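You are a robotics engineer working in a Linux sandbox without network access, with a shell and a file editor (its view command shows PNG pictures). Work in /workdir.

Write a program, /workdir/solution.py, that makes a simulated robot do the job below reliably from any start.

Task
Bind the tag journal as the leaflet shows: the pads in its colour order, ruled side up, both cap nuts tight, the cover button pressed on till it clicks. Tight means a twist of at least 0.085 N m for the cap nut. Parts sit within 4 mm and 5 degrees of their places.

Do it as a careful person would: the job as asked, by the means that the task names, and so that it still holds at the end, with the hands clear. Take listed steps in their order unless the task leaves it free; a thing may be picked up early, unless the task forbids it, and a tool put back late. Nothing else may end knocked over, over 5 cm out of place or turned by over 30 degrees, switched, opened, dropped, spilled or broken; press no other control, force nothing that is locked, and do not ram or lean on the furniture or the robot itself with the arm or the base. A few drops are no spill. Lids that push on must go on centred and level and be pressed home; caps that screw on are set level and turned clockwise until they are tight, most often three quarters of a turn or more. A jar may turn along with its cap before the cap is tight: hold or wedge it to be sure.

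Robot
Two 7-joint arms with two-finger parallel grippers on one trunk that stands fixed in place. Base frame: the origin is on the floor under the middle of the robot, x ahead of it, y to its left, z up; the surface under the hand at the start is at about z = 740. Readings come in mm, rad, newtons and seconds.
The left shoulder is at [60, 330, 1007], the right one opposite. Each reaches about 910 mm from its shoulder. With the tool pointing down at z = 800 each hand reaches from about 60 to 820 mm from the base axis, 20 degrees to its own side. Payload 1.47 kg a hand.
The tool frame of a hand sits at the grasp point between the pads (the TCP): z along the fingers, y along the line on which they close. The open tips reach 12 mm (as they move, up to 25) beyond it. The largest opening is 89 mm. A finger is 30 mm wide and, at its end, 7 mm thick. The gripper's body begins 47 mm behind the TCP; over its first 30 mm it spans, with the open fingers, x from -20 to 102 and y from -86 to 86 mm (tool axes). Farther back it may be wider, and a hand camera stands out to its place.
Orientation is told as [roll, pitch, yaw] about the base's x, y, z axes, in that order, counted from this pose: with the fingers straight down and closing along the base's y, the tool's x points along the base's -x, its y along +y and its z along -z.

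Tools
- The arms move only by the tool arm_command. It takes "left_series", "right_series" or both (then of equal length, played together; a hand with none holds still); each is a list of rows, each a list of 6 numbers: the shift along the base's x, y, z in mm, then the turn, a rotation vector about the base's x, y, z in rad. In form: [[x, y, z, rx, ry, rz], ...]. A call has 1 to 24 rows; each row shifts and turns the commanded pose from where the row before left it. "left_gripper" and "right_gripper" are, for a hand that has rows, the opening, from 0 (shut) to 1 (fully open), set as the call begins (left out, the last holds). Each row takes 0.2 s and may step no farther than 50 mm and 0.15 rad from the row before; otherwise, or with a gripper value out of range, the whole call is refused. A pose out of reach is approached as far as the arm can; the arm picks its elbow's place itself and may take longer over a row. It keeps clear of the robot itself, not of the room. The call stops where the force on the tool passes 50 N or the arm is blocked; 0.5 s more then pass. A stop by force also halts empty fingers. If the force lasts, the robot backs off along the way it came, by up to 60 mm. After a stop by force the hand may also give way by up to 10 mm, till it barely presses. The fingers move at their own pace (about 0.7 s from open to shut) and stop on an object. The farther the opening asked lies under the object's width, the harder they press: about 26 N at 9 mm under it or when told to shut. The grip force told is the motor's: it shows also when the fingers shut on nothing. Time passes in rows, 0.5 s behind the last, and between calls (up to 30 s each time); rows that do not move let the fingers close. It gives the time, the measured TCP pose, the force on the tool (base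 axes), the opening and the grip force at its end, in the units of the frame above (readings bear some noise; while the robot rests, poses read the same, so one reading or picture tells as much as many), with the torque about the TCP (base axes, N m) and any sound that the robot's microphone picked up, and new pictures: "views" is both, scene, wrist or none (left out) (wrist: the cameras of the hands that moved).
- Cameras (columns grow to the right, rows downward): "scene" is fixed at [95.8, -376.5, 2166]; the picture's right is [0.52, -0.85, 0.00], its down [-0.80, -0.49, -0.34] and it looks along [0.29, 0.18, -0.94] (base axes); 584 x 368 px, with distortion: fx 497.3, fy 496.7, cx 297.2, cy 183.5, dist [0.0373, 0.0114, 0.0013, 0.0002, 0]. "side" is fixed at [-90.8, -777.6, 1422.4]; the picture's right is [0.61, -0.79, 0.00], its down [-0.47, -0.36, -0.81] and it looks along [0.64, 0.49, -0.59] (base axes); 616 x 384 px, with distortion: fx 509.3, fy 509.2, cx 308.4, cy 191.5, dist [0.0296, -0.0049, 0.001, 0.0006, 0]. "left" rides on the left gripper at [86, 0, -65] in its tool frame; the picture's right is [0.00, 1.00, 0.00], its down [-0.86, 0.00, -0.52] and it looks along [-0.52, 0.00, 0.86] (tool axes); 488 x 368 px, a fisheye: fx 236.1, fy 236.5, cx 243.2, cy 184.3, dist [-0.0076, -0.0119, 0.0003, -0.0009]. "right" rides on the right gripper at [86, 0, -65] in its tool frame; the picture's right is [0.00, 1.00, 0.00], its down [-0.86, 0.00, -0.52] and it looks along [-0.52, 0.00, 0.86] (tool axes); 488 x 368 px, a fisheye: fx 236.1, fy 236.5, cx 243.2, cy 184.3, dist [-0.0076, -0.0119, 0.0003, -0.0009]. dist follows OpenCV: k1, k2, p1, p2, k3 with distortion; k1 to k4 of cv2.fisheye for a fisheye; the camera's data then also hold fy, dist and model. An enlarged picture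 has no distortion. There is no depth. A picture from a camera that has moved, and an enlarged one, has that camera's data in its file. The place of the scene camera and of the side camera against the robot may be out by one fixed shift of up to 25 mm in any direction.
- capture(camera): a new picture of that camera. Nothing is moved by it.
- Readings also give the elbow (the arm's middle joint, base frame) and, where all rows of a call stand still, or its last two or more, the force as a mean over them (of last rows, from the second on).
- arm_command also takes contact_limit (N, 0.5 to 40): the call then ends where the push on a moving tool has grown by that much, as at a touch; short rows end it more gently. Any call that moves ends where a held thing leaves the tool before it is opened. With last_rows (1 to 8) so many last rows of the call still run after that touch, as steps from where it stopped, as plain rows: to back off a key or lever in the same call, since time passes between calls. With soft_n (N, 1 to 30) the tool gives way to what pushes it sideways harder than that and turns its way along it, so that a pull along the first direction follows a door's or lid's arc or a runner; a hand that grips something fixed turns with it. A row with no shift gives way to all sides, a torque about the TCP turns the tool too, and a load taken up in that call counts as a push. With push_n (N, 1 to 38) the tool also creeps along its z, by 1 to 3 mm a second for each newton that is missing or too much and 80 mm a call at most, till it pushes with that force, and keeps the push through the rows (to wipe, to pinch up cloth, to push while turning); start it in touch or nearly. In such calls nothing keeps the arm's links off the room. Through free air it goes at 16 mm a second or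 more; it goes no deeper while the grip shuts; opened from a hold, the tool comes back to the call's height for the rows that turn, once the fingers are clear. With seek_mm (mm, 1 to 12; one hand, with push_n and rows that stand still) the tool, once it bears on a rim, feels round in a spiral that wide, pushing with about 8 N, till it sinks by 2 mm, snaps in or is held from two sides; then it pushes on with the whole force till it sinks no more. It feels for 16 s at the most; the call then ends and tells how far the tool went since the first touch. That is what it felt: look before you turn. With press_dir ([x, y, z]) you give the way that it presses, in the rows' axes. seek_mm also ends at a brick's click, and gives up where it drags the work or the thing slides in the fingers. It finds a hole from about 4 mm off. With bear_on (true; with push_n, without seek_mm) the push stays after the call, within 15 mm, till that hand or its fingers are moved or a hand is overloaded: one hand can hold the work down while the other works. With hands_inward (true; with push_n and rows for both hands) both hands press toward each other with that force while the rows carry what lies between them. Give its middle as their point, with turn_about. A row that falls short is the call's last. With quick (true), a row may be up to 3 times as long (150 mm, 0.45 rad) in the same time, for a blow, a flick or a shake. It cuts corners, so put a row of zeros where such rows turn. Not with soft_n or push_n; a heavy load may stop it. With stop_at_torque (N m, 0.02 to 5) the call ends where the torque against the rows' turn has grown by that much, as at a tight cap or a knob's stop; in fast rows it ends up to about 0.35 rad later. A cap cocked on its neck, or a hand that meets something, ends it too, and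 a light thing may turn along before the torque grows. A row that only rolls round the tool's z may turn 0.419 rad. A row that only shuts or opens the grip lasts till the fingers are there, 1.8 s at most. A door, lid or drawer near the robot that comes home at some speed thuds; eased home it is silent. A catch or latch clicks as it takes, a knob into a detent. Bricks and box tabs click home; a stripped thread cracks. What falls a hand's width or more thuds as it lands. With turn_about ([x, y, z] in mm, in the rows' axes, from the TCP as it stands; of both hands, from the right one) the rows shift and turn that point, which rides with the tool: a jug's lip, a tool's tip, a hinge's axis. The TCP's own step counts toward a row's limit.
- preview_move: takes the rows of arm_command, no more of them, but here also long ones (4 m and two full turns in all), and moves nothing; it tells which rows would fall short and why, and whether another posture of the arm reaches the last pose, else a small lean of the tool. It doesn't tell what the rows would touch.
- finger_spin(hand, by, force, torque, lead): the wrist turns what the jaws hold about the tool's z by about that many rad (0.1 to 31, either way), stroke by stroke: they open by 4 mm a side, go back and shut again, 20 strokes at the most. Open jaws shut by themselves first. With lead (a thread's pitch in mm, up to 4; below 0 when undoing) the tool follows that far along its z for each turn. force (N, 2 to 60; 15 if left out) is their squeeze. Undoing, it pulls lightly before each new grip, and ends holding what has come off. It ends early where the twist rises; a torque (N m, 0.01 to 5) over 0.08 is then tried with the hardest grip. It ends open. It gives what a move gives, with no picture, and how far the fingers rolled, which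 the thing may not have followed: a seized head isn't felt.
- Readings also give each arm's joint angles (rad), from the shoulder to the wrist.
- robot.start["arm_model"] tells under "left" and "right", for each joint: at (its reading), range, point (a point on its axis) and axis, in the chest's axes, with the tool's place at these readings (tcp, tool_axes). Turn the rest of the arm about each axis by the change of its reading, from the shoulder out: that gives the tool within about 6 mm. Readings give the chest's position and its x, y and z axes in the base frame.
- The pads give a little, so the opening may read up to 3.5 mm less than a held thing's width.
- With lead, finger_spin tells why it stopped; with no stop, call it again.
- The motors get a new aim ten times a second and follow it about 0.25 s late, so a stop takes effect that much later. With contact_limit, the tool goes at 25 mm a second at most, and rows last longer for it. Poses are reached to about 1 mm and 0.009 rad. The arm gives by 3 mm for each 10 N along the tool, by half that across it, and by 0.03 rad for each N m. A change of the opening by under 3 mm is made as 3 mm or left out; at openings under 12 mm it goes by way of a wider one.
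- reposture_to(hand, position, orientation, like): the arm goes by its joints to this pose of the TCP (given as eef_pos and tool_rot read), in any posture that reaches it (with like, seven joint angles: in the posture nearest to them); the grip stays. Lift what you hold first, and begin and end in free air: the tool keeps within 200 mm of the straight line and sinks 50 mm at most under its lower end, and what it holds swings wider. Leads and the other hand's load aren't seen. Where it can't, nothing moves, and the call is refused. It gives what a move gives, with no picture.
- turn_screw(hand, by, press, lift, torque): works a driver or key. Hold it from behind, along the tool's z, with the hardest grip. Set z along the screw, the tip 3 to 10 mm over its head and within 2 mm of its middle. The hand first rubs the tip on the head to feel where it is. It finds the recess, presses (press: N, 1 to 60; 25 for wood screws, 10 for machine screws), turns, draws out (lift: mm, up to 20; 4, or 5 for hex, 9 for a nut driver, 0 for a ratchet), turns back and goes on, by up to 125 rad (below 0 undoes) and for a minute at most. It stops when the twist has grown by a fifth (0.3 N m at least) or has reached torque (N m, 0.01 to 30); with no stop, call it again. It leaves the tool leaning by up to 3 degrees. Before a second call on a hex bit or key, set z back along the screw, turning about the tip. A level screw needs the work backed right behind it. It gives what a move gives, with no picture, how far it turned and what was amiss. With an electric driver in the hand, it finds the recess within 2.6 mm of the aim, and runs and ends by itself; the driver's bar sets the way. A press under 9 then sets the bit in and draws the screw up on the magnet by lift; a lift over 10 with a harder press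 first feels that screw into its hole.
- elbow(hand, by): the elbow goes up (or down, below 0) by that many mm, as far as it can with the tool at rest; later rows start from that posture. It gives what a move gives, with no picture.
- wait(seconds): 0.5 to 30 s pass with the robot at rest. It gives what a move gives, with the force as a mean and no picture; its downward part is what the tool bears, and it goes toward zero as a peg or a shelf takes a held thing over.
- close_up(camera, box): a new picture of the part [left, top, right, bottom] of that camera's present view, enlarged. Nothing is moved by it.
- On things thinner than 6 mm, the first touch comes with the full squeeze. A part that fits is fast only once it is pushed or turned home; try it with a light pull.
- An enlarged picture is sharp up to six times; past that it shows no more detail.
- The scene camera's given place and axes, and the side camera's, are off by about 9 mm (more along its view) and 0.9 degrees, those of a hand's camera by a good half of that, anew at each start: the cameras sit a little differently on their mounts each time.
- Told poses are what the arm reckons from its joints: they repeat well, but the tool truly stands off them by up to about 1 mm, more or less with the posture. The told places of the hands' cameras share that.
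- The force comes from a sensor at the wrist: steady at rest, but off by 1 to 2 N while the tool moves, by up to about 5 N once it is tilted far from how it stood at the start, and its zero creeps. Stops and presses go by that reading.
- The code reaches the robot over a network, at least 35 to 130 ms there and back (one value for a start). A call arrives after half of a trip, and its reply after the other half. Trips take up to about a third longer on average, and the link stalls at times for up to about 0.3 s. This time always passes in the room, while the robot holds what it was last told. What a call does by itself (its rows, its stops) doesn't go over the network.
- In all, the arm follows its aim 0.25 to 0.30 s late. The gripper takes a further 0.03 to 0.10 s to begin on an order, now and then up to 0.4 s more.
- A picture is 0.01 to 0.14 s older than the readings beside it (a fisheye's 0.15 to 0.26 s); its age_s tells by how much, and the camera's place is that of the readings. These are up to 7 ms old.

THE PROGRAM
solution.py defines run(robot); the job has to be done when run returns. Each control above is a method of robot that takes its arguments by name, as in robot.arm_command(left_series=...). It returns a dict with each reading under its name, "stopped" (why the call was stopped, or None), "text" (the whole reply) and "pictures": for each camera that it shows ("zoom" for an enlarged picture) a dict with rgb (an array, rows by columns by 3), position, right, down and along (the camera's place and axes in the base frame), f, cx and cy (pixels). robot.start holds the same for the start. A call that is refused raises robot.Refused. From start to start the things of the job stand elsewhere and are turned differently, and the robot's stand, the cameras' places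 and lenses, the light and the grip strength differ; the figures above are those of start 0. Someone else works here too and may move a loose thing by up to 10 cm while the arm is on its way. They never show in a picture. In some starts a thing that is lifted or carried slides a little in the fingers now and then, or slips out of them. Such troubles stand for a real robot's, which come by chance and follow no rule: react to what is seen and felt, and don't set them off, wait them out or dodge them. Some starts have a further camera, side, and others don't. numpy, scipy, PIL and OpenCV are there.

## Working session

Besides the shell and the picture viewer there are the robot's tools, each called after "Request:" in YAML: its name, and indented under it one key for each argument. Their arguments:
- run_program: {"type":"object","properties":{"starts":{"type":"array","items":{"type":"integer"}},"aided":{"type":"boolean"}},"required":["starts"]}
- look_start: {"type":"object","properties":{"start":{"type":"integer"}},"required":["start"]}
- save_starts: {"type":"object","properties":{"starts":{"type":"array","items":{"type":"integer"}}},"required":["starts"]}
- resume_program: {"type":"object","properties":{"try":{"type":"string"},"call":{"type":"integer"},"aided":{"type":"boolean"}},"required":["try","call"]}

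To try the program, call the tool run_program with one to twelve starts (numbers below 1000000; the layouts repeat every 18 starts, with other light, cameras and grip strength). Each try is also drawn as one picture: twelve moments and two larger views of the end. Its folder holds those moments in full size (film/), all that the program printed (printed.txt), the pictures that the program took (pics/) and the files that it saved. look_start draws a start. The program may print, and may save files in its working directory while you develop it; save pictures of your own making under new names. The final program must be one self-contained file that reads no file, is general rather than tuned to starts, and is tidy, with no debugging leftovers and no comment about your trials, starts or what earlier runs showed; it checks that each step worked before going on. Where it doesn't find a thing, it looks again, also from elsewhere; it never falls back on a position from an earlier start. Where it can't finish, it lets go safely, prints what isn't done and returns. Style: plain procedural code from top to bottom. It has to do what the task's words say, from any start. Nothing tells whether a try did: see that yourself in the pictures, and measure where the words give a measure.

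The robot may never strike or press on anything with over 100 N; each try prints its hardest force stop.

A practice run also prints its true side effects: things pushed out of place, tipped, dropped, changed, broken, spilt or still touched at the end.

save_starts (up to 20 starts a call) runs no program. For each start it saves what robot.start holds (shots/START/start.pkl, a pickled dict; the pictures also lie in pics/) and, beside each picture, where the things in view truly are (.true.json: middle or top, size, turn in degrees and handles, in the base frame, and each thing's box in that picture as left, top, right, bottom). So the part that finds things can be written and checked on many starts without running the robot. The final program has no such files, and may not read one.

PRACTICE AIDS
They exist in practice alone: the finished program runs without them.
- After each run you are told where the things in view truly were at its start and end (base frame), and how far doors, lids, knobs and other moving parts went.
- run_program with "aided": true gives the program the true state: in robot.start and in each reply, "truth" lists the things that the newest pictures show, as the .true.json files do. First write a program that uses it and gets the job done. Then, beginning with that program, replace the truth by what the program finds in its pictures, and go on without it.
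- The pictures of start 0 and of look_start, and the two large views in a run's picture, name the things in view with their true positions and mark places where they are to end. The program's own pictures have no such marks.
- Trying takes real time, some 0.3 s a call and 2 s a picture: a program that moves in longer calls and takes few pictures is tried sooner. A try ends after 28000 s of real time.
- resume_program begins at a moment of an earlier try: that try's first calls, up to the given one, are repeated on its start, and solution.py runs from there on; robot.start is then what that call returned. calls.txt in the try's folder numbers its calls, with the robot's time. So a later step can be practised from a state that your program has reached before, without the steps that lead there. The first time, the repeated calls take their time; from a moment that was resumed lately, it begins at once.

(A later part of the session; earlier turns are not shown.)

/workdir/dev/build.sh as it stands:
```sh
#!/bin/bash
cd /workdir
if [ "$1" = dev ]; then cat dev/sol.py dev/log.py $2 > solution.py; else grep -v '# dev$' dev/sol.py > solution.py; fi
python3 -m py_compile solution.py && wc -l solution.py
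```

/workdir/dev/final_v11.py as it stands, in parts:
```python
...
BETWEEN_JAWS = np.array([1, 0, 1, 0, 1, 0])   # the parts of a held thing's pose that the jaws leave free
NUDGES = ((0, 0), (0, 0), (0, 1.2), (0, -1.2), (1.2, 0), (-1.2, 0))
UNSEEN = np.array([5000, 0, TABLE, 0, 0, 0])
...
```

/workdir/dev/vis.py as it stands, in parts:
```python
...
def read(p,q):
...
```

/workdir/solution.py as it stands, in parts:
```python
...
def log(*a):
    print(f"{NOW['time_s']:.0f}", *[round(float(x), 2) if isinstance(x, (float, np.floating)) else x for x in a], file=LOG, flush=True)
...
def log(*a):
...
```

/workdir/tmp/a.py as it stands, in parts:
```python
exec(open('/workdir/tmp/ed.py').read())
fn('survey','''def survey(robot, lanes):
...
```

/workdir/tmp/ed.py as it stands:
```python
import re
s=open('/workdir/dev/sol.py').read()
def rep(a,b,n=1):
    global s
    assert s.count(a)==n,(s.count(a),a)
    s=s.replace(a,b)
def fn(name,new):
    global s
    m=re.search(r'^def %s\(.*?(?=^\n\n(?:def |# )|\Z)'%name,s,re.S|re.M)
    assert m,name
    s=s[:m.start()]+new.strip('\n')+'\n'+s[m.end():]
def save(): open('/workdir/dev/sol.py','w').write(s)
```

Request:
run_program:
  starts: [4025,4026,4027,4028,4029,4030,4033,4034]
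  aided: true

```text
start 4025: the program ran to its end; ended at 418 s after 267 calls; force stops 0; side effects: none; picture: runs/079_start4025/film.png
truly, at the start (base frame, mm): paper pad middle [508.0, 129.0, 757.0], turned -82.0 degrees; paper pad middle [583.0, -418.0, 757.0], turned -97.0 degrees; paper pad middle [541.0, -43.0, 757.0], turned -79.0 degrees; paper pad middle [493.0, 216.0, 757.0], turned -82.0 degrees; paper pad middle [562.0, -593.0, 757.0], turned -97.0 degrees; paper pad middle [595.0, -331.0, 757.0], turned -96.0 degrees; paper pad middle [522.0, 43.0, 757.0], turned -82.0 degrees; cover board middle [572.0, -506.0, 758.0], turned -97.0 degrees; binding strip middle [777.0, 126.0, 756.0], turned -118.0 degrees; cap nut middle [648.0, -112.0, 747.0], turned -140.0 degrees; cap nut middle [515.0, -714.0, 747.0], turned 20.0 degrees; cover button middle [707.0, -287.0, 746.0], turned -30.0 degrees; paper rest middle [514.0, 86.0, 747.0], turned -80.0 degrees; back board middle [565.0, -200.0, 783.0], turned -90.0 degrees; fittings board middle [761.0, 95.0, 747.0], turned -118.0 degrees
truly, at the end (base frame, mm): paper pad middle [566.0, -199.0, 759.0], turned -90.0 degrees; paper pad middle [566.0, -199.0, 765.0], turned -90.0 degrees; paper pad middle [567.0, -199.0, 771.0], turned -90.0 degrees; paper pad middle [567.0, -199.0, 777.0], turned -90.0 degrees; paper pad middle [567.0, -199.0, 783.0], turned -90.0 degrees; paper pad middle [566.0, -199.0, 789.0], turned -90.0 degrees; paper pad middle [567.0, -199.0, 795.0], turned -90.0 degrees; cover board middle [565.0, -199.0, 802.0], turned -90.0 degrees; binding strip middle [777.0, 126.0, 756.0], turned -118.0 degrees; cap nut middle [648.0, -112.0, 747.0],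 turned -140.0 degrees; cap nut middle [515.0, -714.0, 747.0], turned 20.0 degrees; cover button middle [707.0, -287.0, 746.0], turned -30.0 degrees; back board middle [566.0, -199.0, 783.0], turned -90.0 degrees; paper rest middle [574.0, -461.0, 747.0], turned -97.0 degrees; paper rest middle [514.0, 86.0, 747.0], turned -80.0 degrees; leaflet middle [880.0, -228.0, 873.0], turned -90.0 degrees

start 4026: the program ran to its end; ended at 435 s after 281 calls; force stops 0; side effects: none; picture: runs/079_start4026/film.png
truly, at the start (base frame, mm): paper pad middle [496.0, 114.0, 757.0], turned -102.0 degrees; paper pad middle [478.0, -438.0, 757.0], turned -75.0 degrees; paper pad middle [467.0, -60.0, 757.0], turned -100.0 degrees; paper pad middle [512.0, 200.0, 757.0], turned -102.0 degrees; paper pad middle [525.0, -608.0, 757.0], turned -75.0 degrees; paper pad middle [457.0, -353.0, 757.0], turned -74.0 degrees; paper pad middle [479.0, 27.0, 757.0], turned -102.0 degrees; cover board middle [501.0, -523.0, 758.0], turned -75.0 degrees; binding strip middle [641.0, 20.0, 756.0], turned -81.0 degrees; cap nut middle [615.0, -42.0, 747.0], turned 95.0 degrees; cap nut middle [750.0, -361.0, 747.0], turned -62.0 degrees; cover button middle [686.0, -288.0, 746.0], turned -71.0 degrees; back board middle [565.0, -200.0, 783.0], turned -90.0 degrees; paper rest middle [486.0, 71.0, 747.0], turned -101.0 degrees; fittings board middle [647.0, -15.0, 747.0], turned -81.0 degrees; paper rest middle [487.0, -481.0, 747.0], turned -75.0 degrees
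truly, at the end (base frame, mm): paper pad middle [566.0, -200.0, 759.0], turned -90.0 degrees; paper pad middle [567.0, -199.0, 765.0], turned -90.0 degrees; paper pad middle [566.0, -200.0, 771.0], turned -90.0 degrees; paper pad middle [567.0, -199.0, 777.0], turned -90.0 degrees; paper pad middle [566.0, -199.0, 783.0], turned -90.0 degrees; paper pad middle [567.0, -199.0, 789.0], turned -90.0 degrees; paper pad middle [567.0, -199.0, 795.0], turned -90.0 degrees; cover board middle [566.0, -199.0, 802.0], turned -90.0 degrees; binding strip middle [641.0, 20.0, 756.0], turned -81.0 degrees; cap nut middle [615.0, -42.0, 747.0], turned 95.0 degrees; cap nut middle [750.0, -361.0, 747.0], turned -62.0 degrees; cover button middle [686.0, -288.0, 746.0], turned -71.0 degrees; back board middle [566.0, -200.0, 783.0], turned -90.0 degrees; fittings board middle [647.0, -15.0, 747.0], turned -81.0 degrees; paper rest middle [486.0, 71.0, 747.0], turned -101.0 degrees; paper rest middle [487.0, -481.0, 747.0], turned -75.0 degrees

start 4027: the program ran to its end; ended at 459 s after 288 calls; force stops 0; side effects: none; picture: runs/079_start4027/film.png
truly, at the start (base frame, mm): paper pad middle [565.0, 147.0, 757.0], turned -78.0 degrees; paper pad middle [613.0, -383.0, 757.0], turned -73.0 degrees; paper pad middle [609.0, -24.0, 757.0], turned -76.0 degrees; paper pad middle [545.0, 232.0, 757.0], turned -78.0 degrees; paper pad middle [665.0, -552.0, 757.0], turned -73.0 degrees; paper pad middle [589.0, -299.0, 757.0], turned -72.0 degrees; paper pad middle [585.0, 61.0, 757.0], turned -78.0 degrees; cover board middle [639.0, -468.0, 758.0], turned -73.0 degrees; binding strip middle [779.0, 232.0, 756.0], turned -97.0 degrees; cap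 nut middle [777.0, -62.0, 747.0], turned -32.0 degrees; cap nut middle [782.0, -328.0, 747.0], turned 155.0 degrees; cover button middle [823.0, -337.0, 746.0], turned 164.0 degrees; paper rest middle [574.0, 104.0, 747.0], turned -77.0 degrees; back board middle [665.0, -150.0, 783.0], turned -90.0 degrees
truly, at the end (base frame, mm): paper pad middle [666.0, -148.0, 759.0], turned -91.0 degrees; paper pad middle [667.0, -148.0, 765.0], turned -90.0 degrees; paper pad middle [667.0, -149.0, 771.0], turned -90.0 degrees; paper pad middle [666.0, -149.0, 777.0], turned -91.0 degrees; paper pad middle [666.0, -149.0, 783.0], turned -90.0 degrees; paper pad middle [666.0, -148.0, 789.0], turned -90.0 degrees; paper pad middle [666.0, -148.0, 795.0], turned -90.0 degrees; cover board middle [666.0, -148.0, 802.0], turned -90.0 degrees; binding strip middle [779.0, 232.0, 756.0], turned -97.0 degrees; cap nut middle [777.0, -62.0, 747.0], turned -32.0 degrees; cap nut middle [782.0, -328.0, 747.0], turned 155.0 degrees; cover button middle [823.0, -337.0, 746.0], turned 164.0 degrees; back board middle [666.0, -149.0, 783.0], turned -90.0 degrees; paper rest middle [574.0, 104.0, 747.0], turned -77.0 degrees; paper rest middle [623.0, -427.0, 747.0], turned -73.0 degrees; fittings board middle [797.0, -450.0, 743.0], turned -90.0 degrees

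start 4028: the program ran to its end; ended at 488 s after 301 calls; force stops 0; side effects: none; picture: runs/079_start4028/film.png
truly, at the start (base frame, mm): paper pad middle [618.0, 144.0, 757.0], turned -91.0 degrees; paper pad middle [647.0, -423.0, 757.0], turned -80.0 degrees; paper pad middle [621.0, -32.0, 757.0], turned -89.0 degrees; paper pad middle [619.0, 232.0, 757.0], turned -91.0 degrees; paper pad middle [676.0, -596.0, 757.0], turned -80.0 degrees; paper pad middle [634.0, -335.0, 757.0], turned -79.0 degrees; paper pad middle [618.0, 56.0, 757.0], turned -91.0 degrees; cover board middle [661.0, -509.0, 758.0], turned -80.0 degrees; binding strip middle [862.0, 112.0, 756.0], turned -90.0 degrees; cap nut middle [706.0, -123.0, 747.0], turned 155.0 degrees; cap nut middle [534.0, -225.0, 747.0], turned 41.0 degrees; cover button middle [764.0, -297.0, 746.0], turned 168.0 degrees; paper rest middle [617.0, 100.0, 747.0], turned -90.0 degrees; back board middle [665.0, -200.0, 783.0], turned -90.0 degrees
truly, at the end (base frame, mm): paper pad middle [666.0, -199.0, 759.0], turned -90.0 degrees; paper pad middle [667.0, -198.0, 765.0], turned -90.0 degrees; paper pad middle [666.0, -200.0, 771.0], turned -90.0 degrees; paper pad middle [667.0, -200.0, 777.0], turned -90.0 degrees; paper pad middle [666.0, -200.0, 783.0], turned -89.0 degrees; paper pad middle [666.0, -200.0, 789.0], turned -89.0 degrees; paper pad middle [666.0, -200.0, 795.0], turned -90.0 degrees; cover board middle [665.0, -200.0, 802.0], turned -90.0 degrees; binding strip middle [862.0, 112.0, 756.0], turned -90.0 degrees; cap nut middle [706.0, -123.0, 747.0], turned 155.0 degrees; cap nut middle [534.0, -225.0, 747.0], turned 41.0 degrees; cover button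 middle [764.0, -297.0, 746.0], turned 168.0 degrees; back board middle [666.0, -200.0, 783.0], turned -90.0 degrees; paper rest middle [651.0, -467.0, 747.0], turned -80.0 degrees; paper rest middle [617.0, 100.0, 747.0], turned -90.0 degrees; fittings board middle [797.0, -500.0, 743.0], turned -90.0 degrees

start 4029: the program ran to its end; ended at 432 s after 265 calls; force stops 0; side effects: none; picture: runs/079_start4029/film.png
truly, at the start (base frame, mm): paper pad middle [488.0, 114.0, 757.0], turned -110.0 degrees; paper pad middle [497.0, -419.0, 757.0], turned -110.0 degrees; paper pad middle [434.0, -54.0, 757.0], turned -108.0 degrees; paper pad middle [517.0, 197.0, 757.0], turned -110.0 degrees; paper pad middle [438.0, -585.0, 757.0], turned -110.0 degrees; paper pad middle [528.0, -337.0, 757.0], turned -108.0 degrees; paper pad middle [460.0, 31.0, 757.0], turned -110.0 degrees; cover board middle [467.0, -502.0, 758.0], turned -110.0 degrees; binding strip middle [663.0, 128.0, 756.0], turned -98.0 degrees; cap nut middle [728.0, 202.0, 747.0], turned 46.0 degrees; cap nut middle [712.0, -471.0, 753.0], turned -63.0 degrees; cover button middle [706.0, -279.0, 746.0], turned 63.0 degrees; paper rest middle [473.0, 73.0, 747.0], turned -109.0 degrees; back board middle [565.0, -200.0, 783.0], turned -90.0 degrees; fittings board middle [658.0, 93.0, 747.0], turned -98.0 degrees
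truly, at the end (base frame, mm): paper pad middle [566.0, -201.0, 759.0], turned -90.0 degrees; paper pad middle [567.0, -201.0, 765.0], turned -90.0 degrees; paper pad middle [566.0, -201.0, 771.0], turned -90.0 degrees; paper pad middle [567.0, -201.0, 777.0], turned -90.0 degrees; paper pad middle [567.0, -201.0, 783.0], turned -90.0 degrees; paper pad middle [566.0, -201.0, 789.0], turned -90.0 degrees; paper pad middle [567.0, -201.0, 795.0], turned -90.0 degrees; cover board middle [566.0, -201.0, 802.0], turned -90.0 degrees; binding strip middle [663.0, 128.0, 756.0], turned -98.0 degrees; cap nut middle [728.0, 202.0, 747.0], turned 46.0 degrees; cap nut middle [712.0, -471.0, 753.0], turned -63.0 degrees; cover button middle [706.0, -279.0, 746.0], turned 63.0 degrees; back board middle [566.0, -201.0, 783.0], turned -90.0 degrees; paper rest middle [479.0, -460.0, 747.0], turned -110.0 degrees; paper rest middle [473.0, 73.0, 747.0], turned -109.0 degrees; fittings board middle [658.0, 93.0, 747.0], turned -98.0 degrees

start 4030: the program ran to its end; ended at 451 s after 283 calls; force stops 0; side effects: none; picture: runs/079_start4030/film.png
truly, at the start (base frame, mm): paper pad middle [427.0, 165.0, 757.0], turned -73.0 degrees; paper pad middle [515.0, -373.0, 757.0], turned -100.0 degrees; paper pad middle [486.0, -1.0, 757.0], turned -71.0 degrees; paper pad middle [400.0, 249.0, 757.0], turned -73.0 degrees; paper pad middle [485.0, -547.0, 757.0], turned -100.0 degrees; paper pad middle [532.0, -287.0, 757.0], turned -99.0 degrees; paper pad middle [455.0, 81.0, 757.0], turned -73.0 degrees; cover board middle [499.0, -460.0, 758.0], turned -100.0 degrees; binding strip middle [663.0, 190.0, 756.0], turned -93.0 degrees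; cap nut middle [604.0, -52.0, 747.0], turned 0.0 degrees; cap nut middle [676.0, -306.0, 747.0], turned 123.0 degrees; cover button middle [829.0, -435.0, 746.0], turned 21.0 degrees; back board middle [565.0, -150.0, 783.0], turned -90.0 degrees; paper rest middle [440.0, 123.0, 747.0], turned -72.0 degrees; paper rest middle [504.0, -416.0, 747.0], turned -100.0 degrees
truly, at the end (base frame, mm): paper pad middle [566.0, -150.0, 759.0], turned -90.0 degrees; paper pad middle [566.0, -149.0, 765.0], turned -90.0 degrees; paper pad middle [566.0, -149.0, 771.0], turned -90.0 degrees; paper pad middle [567.0, -149.0, 777.0], turned -90.0 degrees; paper pad middle [566.0, -150.0, 783.0], turned -90.0 degrees; paper pad middle [567.0, -148.0, 789.0], turned -91.0 degrees; paper pad middle [566.0, -149.0, 795.0], turned -90.0 degrees; cover board middle [566.0, -149.0, 802.0], turned -90.0 degrees; binding strip middle [663.0, 190.0, 756.0], turned -93.0 degrees; cap nut middle [604.0, -52.0, 747.0], turned 0.0 degrees; cap nut middle [676.0, -306.0, 747.0], turned 123.0 degrees; cover button middle [829.0, -435.0, 746.0], turned 21.0 degrees; back board middle [566.0, -149.0, 783.0], turned -90.0 degrees; paper rest middle [504.0, -416.0, 747.0], turned -100.0 degrees; paper rest middle [439.0, 123.0, 747.0], turned -72.0 degrees; fittings board middle [661.0, 155.0, 747.0], turned -93.0 degrees
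pad 4: stopped in row 7 (right hand): the held thing left the tool
pad 4: stopped in row 6 (right hand): the held thing left the tool

start 4033: the program ran to its end; ended at 441 s after 278 calls; force stops 0; side effects: none; picture: runs/079_start4033/film.png
truly, at the start (base frame, mm): paper pad middle [486.0, 195.0, 757.0], turned -74.0 degrees; paper pad middle [577.0, -328.0, 757.0], turned -87.0 degrees; paper pad middle [543.0, 29.0, 757.0], turned -71.0 degrees; paper pad middle [460.0, 279.0, 757.0], turned -74.0 degrees; paper pad middle [585.0, -503.0, 757.0], turned -87.0 degrees; paper pad middle [575.0, -240.0, 757.0], turned -86.0 degrees; paper pad middle [513.0, 111.0, 757.0], turned -74.0 degrees; cover board middle [580.0, -416.0, 758.0], turned -87.0 degrees; binding strip middle [715.0, 280.0, 756.0], turned -86.0 degrees; cap nut middle [677.0, -13.0, 747.0], turned 15.0 degrees; cap nut middle [388.0, -411.0, 747.0], turned 78.0 degrees; cover button middle [682.0, -187.0, 746.0], turned 13.0 degrees; back board middle [565.0, -100.0, 783.0], turned -90.0 degrees; paper rest middle [498.0, 153.0, 747.0], turned -73.0 degrees; fittings board middle [717.0, 245.0, 747.0], turned -86.0 degrees; paper rest middle [575.0, -372.0, 747.0], turned -87.0 degrees
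truly, at the end (base frame, mm): paper pad middle [566.0, -101.0, 759.0], turned -90.0 degrees; paper pad middle [566.0, -100.0, 765.0], turned -90.0 degrees; paper pad middle [567.0, -100.0, 771.0], turned -90.0 degrees; paper pad middle [566.0, -99.0, 777.0], turned -90.0 degrees; paper pad middle [567.0, -100.0, 783.0], turned -90.0 degrees; paper pad middle [567.0, -101.0, 789.0], turned -90.0 degrees; paper pad middle [567.0, -100.0, 795.0], turned -90.0 degrees; cover board middle [566.0, -100.0, 802.0], turned -90.0 degrees; binding strip middle [715.0, 280.0, 756.0], turned -86.0 degrees; cap nut middle [677.0, -13.0, 747.0], turned 15.0 degrees; cap nut middle [388.0, -411.0, 747.0], turned 78.0 degrees; cover button middle [682.0, -187.0, 746.0], turned 13.0 degrees; back board middle [566.0, -100.0, 783.0], turned -90.0 degrees; paper rest middle [498.0, 153.0, 747.0], turned -73.0 degrees; paper rest middle [575.0, -372.0, 747.0], turned -87.0 degrees; leaflet middle [873.0, -107.0, 873.0], turned -96.0 degrees

start 4034: the program ran to its end; ended at 407 s after 267 calls; force stops 0; side effects: none; picture: runs/079_start4034/film.png
truly, at the start (base frame, mm): paper pad middle [521.0, 2.0, 757.0], turned -83.0 degrees; paper pad middle [517.0, -517.0, 757.0], turned -75.0 degrees; paper pad middle [551.0, -172.0, 757.0], turned -80.0 degrees; paper pad middle [508.0, 89.0, 757.0], turned -83.0 degrees; paper pad middle [564.0, -687.0, 757.0], turned -75.0 degrees; paper pad middle [495.0, -432.0, 757.0], turned -73.0 degrees; paper pad middle [534.0, -85.0, 757.0], turned -83.0 degrees; cover board middle [540.0, -602.0, 758.0], turned -75.0 degrees; binding strip middle [667.0, 38.0, 756.0], turned -75.0 degrees; cap nut middle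 [760.0, -254.0, 747.0], turned -98.0 degrees; cap nut middle [807.0, -626.0, 747.0], turned -116.0 degrees; cover button middle [713.0, -417.0, 746.0], turned 145.0 degrees; paper rest middle [526.0, -42.0, 747.0], turned -81.0 degrees; fittings board middle [676.0, 4.0, 747.0], turned -75.0 degrees; back board middle [615.0, -300.0, 783.0], turned -90.0 degrees
truly, at the end (base frame, mm): paper pad middle [616.0, -299.0, 759.0], turned -90.0 degrees; paper pad middle [616.0, -299.0, 765.0], turned -90.0 degrees; paper pad middle [617.0, -298.0, 771.0], turned -91.0 degrees; paper pad middle [617.0, -299.0, 777.0], turned -90.0 degrees; paper pad middle [616.0, -299.0, 783.0], turned -90.0 degrees; paper pad middle [617.0, -299.0, 789.0], turned -90.0 degrees; paper pad middle [616.0, -298.0, 795.0], turned -90.0 degrees; cover board middle [616.0, -299.0, 802.0], turned -90.0 degrees; binding strip middle [667.0, 38.0, 756.0], turned -75.0 degrees; cap nut middle [760.0, -254.0, 747.0], turned -98.0 degrees; cap nut middle [807.0, -626.0, 747.0], turned -116.0 degrees; cover button middle [713.0, -417.0, 746.0], turned 145.0 degrees; back board middle [616.0, -299.0, 783.0], turned -90.0 degrees; paper rest middle [526.0, -42.0, 747.0], turned -81.0 degrees; paper rest middle [525.0, -560.0, 747.0], turned -75.0 degrees; leaflet middle [888.0, -218.0, 873.0], turned -88.0 degrees
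```

```bash
cd /workdir; cp dev/final_v11.py solution.py; python3 - <<'E'
import glob,re,numpy as np
A=[]
for d in sorted(glob.glob('runs/079_*')):
    L=[l for l in open(d+'/log.txt') if 'BIAS' in l]
    R=[[float(x) for x in re.findall(r'-?\d+\.?\d*',l.split('BIAS')[1])] for l in L]
    kinds=[l.split()[2] for l in L]
    print(d[-4:], 'dx',[int(r[0]) for r in R],'dy',[int(r[1]) for r in R],'z',[round((r[3]+r[4])/2-(3 if k=='pad' else 4)-815-r[7],1) for r,k in zip(R,kinds)], 'miss', sum('lower' in l and float(l.split()[2])>8 for l in open(d+'/log.txt')))
    A+=[(k=='pad',r[0]-r[5],r[1]-r[6],r[5],r[6]) for r,k in zip(R,kinds)]
A=np.array(A)
for k in (1,0): print(A[A[:,0]==k].mean(0).round(2),A[A[:,0]==k].std(0).round(2))
E
```

```text
4025 dx [1, -1, 0, 0, 0, 1, 0, 0] dy [0, 0, 0, 0, 0, 0, 0, 0] z [-57.2, -51.0, -44.5, -38.8, -32.5, -27.0, -20.4, -15.3] miss 0
4026 dx [1, 0, 0, 0, 1, 0, 1, 0, 0] dy [0, 0, -1, 1, 0, 0, 0, 1, 1] z [-58.1, -52.8, -46.4, -40.2, -34.1, -28.5, -28.3, -22.4, -15.8] miss 1
4027 dx [0, 1, 0, 0, 0, 1, 1, 0, -1] dy [2, 1, 1, 0, 1, 0, 1, 1, 1] z [-58.0, -57.7, -51.5, -44.6, -41.2, -32.8, -27.4, -20.8, -15.3] miss 0
4028 dx [1, 1, 1, 1, 1, 0, 0, -1] dy [0, 1, 0, 0, 0, 0, 0, 0] z [-58.0, -51.7, -46.4, -39.5, -32.8, -28.3, -21.2, -15.7] miss 0
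4029 dx [1, 1, 0, 0, 0, 0, 0, -1] dy [0, -1, 0, -1, 0, 0, 0, 0] z [-56.7, -51.4, -44.8, -40.2, -33.5, -27.4, -20.4, -15.8] miss 0
4030 dx [1, 1, 1, 1, 1, 1, 0, -1] dy [0, 1, 0, 0, -1, 0, 0, 0] z [-58.5, -51.8, -45.1, -40.1, -34.0, -27.0, -21.6, -16.1] miss 0
4033 dx [1, 0, 1, 0, 0, 0, 0, 0, 0] dy [0, 0, 0, -2, 0, -1, 0, 0, 0] z [-57.9, -51.7, -45.9, -40.1, -39.6, -32.8, -27.7, -21.7, -15.6] miss 1
4034 dx [1, 0, 0, 1, 0, 0, 0, 0, -1] dy [1, 0, 0, 0, 0, 0, 0, 1, 0] z [-58.2, -52.1, -46.3, -40.3, -40.0, -33.8, -28.1, -21.4, -16.5] miss 1
[ 1.    0.45  0.1  -0.05 -0.  ] [0.   0.52 0.58 0.21 0.22]
[ 0.   -0.6   0.25 -0.02  0.  ] [0.   0.41 0.47 0.16 0.3 ]
```

```bash
cd /workdir; for s in 4026 4033 4034 4027; do echo == $s; grep "BIAS\|lower\|journal\|line up\|true up" runs/079_start$s/log.txt | sed 's/  */ /g' | awk '{a[NR]=$0} /lower/ && $3>8 {for(i=NR-4;i<=NR;i++) print a[i]; n=NR+5} NR<=n && NR>n-5 {print}' | cut -c1-170; done
```

```text
== 4026
322 journal [ 627.9 -200.52 786. -0. 0. 0. ] 36.12
340 true up 6 0.06
346 line up [-0.23 -0.42 34.04] [ 0. -0. 0.]
346 BIAS pad 0.0 0.0 0.0 [820.0, 827.0] [-0.23 -0.42 34.04] [ -4.02 -0.21 -17.24 -0. 0.01 -0.01]
347 lower 27.06 True
351 journal [ 628.09 -200.5 786. 0. 0. 0. ] 36.38
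353 true up 7 0.04
354 line up [ 0.17 0.02 34.76] [-0. 0. -0.]
354 BIAS pad 1.0 0.0 0.0 [821.0, 828.0] [ 0.17 0.02 34.76] [ -3.9 -0.2 -17.44 -0. 0.01 -0.02]
357 lower 0.06 True
== 4033
228 journal [ 627.68 -100.23 774. 0.02 0. 0. ] 36.19
283 true up 4 -0.2
287 line up [ 0.11 -0.32 46.06] [-0. 0. 0.]
287 BIAS pad 0.0 -2.0 1.0 [821.0, 827.0] [ 0.11 -0.32 46.06] [ -5.08 0.1 -17.94 0.01 0.01 -0.01]
289 lower 37.36 True
292 journal [627.55 -99.98 774. -0.01 0. 0. ] 36.84
295 true up 5 -0.04
296 line up [-0.28 -0.16 46.07] [0. 0. 0.]
296 BIAS pad 0.0 0.0 0.0 [821.0, 828.0] [-0.28 -0.16 46.07] [ -4.98 -0.06 -17.97 0. 0.03 -0.02]
300 lower -1.04 True
== 4034
229 journal [ 677.91 -299.28 774. 0. 0. 0. ] 35.97
248 true up 4 -0.01
251 line up [ 0.12 0.04 46.32] [-0. 0. 0.]
251 BIAS pad 1.0 0.0 0.0 [821.0, 827.0] [ 0.12 0.04 46.32] [ -3.73 -0.1 -16.48 0. 0. -0. ]
253 lower 38.84 True
257 journal [ 677.84 -299.19 774. 0. 0. 0. ] 35.95
259 true up 5 -0.05
264 line up [-0.24 0.07 46.51] [-0. -0. -0.]
264 BIAS pad 0.0 0.0 0.0 [821.0, 828.0] [-0.24 0.07 46.51] [ -3.64 0. -16.4 0. 0. -0.01]
268 lower -0.39 True
== 4027
```

```bash
cd /workdir; cat > tmp/e.py <<'E'
exec(open('/workdir/tmp/ed.py').read())
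rep("NUDGES = ((0, 0), (0, 0), (0, 1.2), (0, -1.2), (1.2, 0), (-1.2, 0))","NUDGES = ((0, 0), (0, 0), (-1.2, 0), (1.2, 0), (0, 1.2), (0, -1.2))")
save()
E
python3 tmp/e.py; dev/build.sh dev
```

```text
1371 solution.py
```

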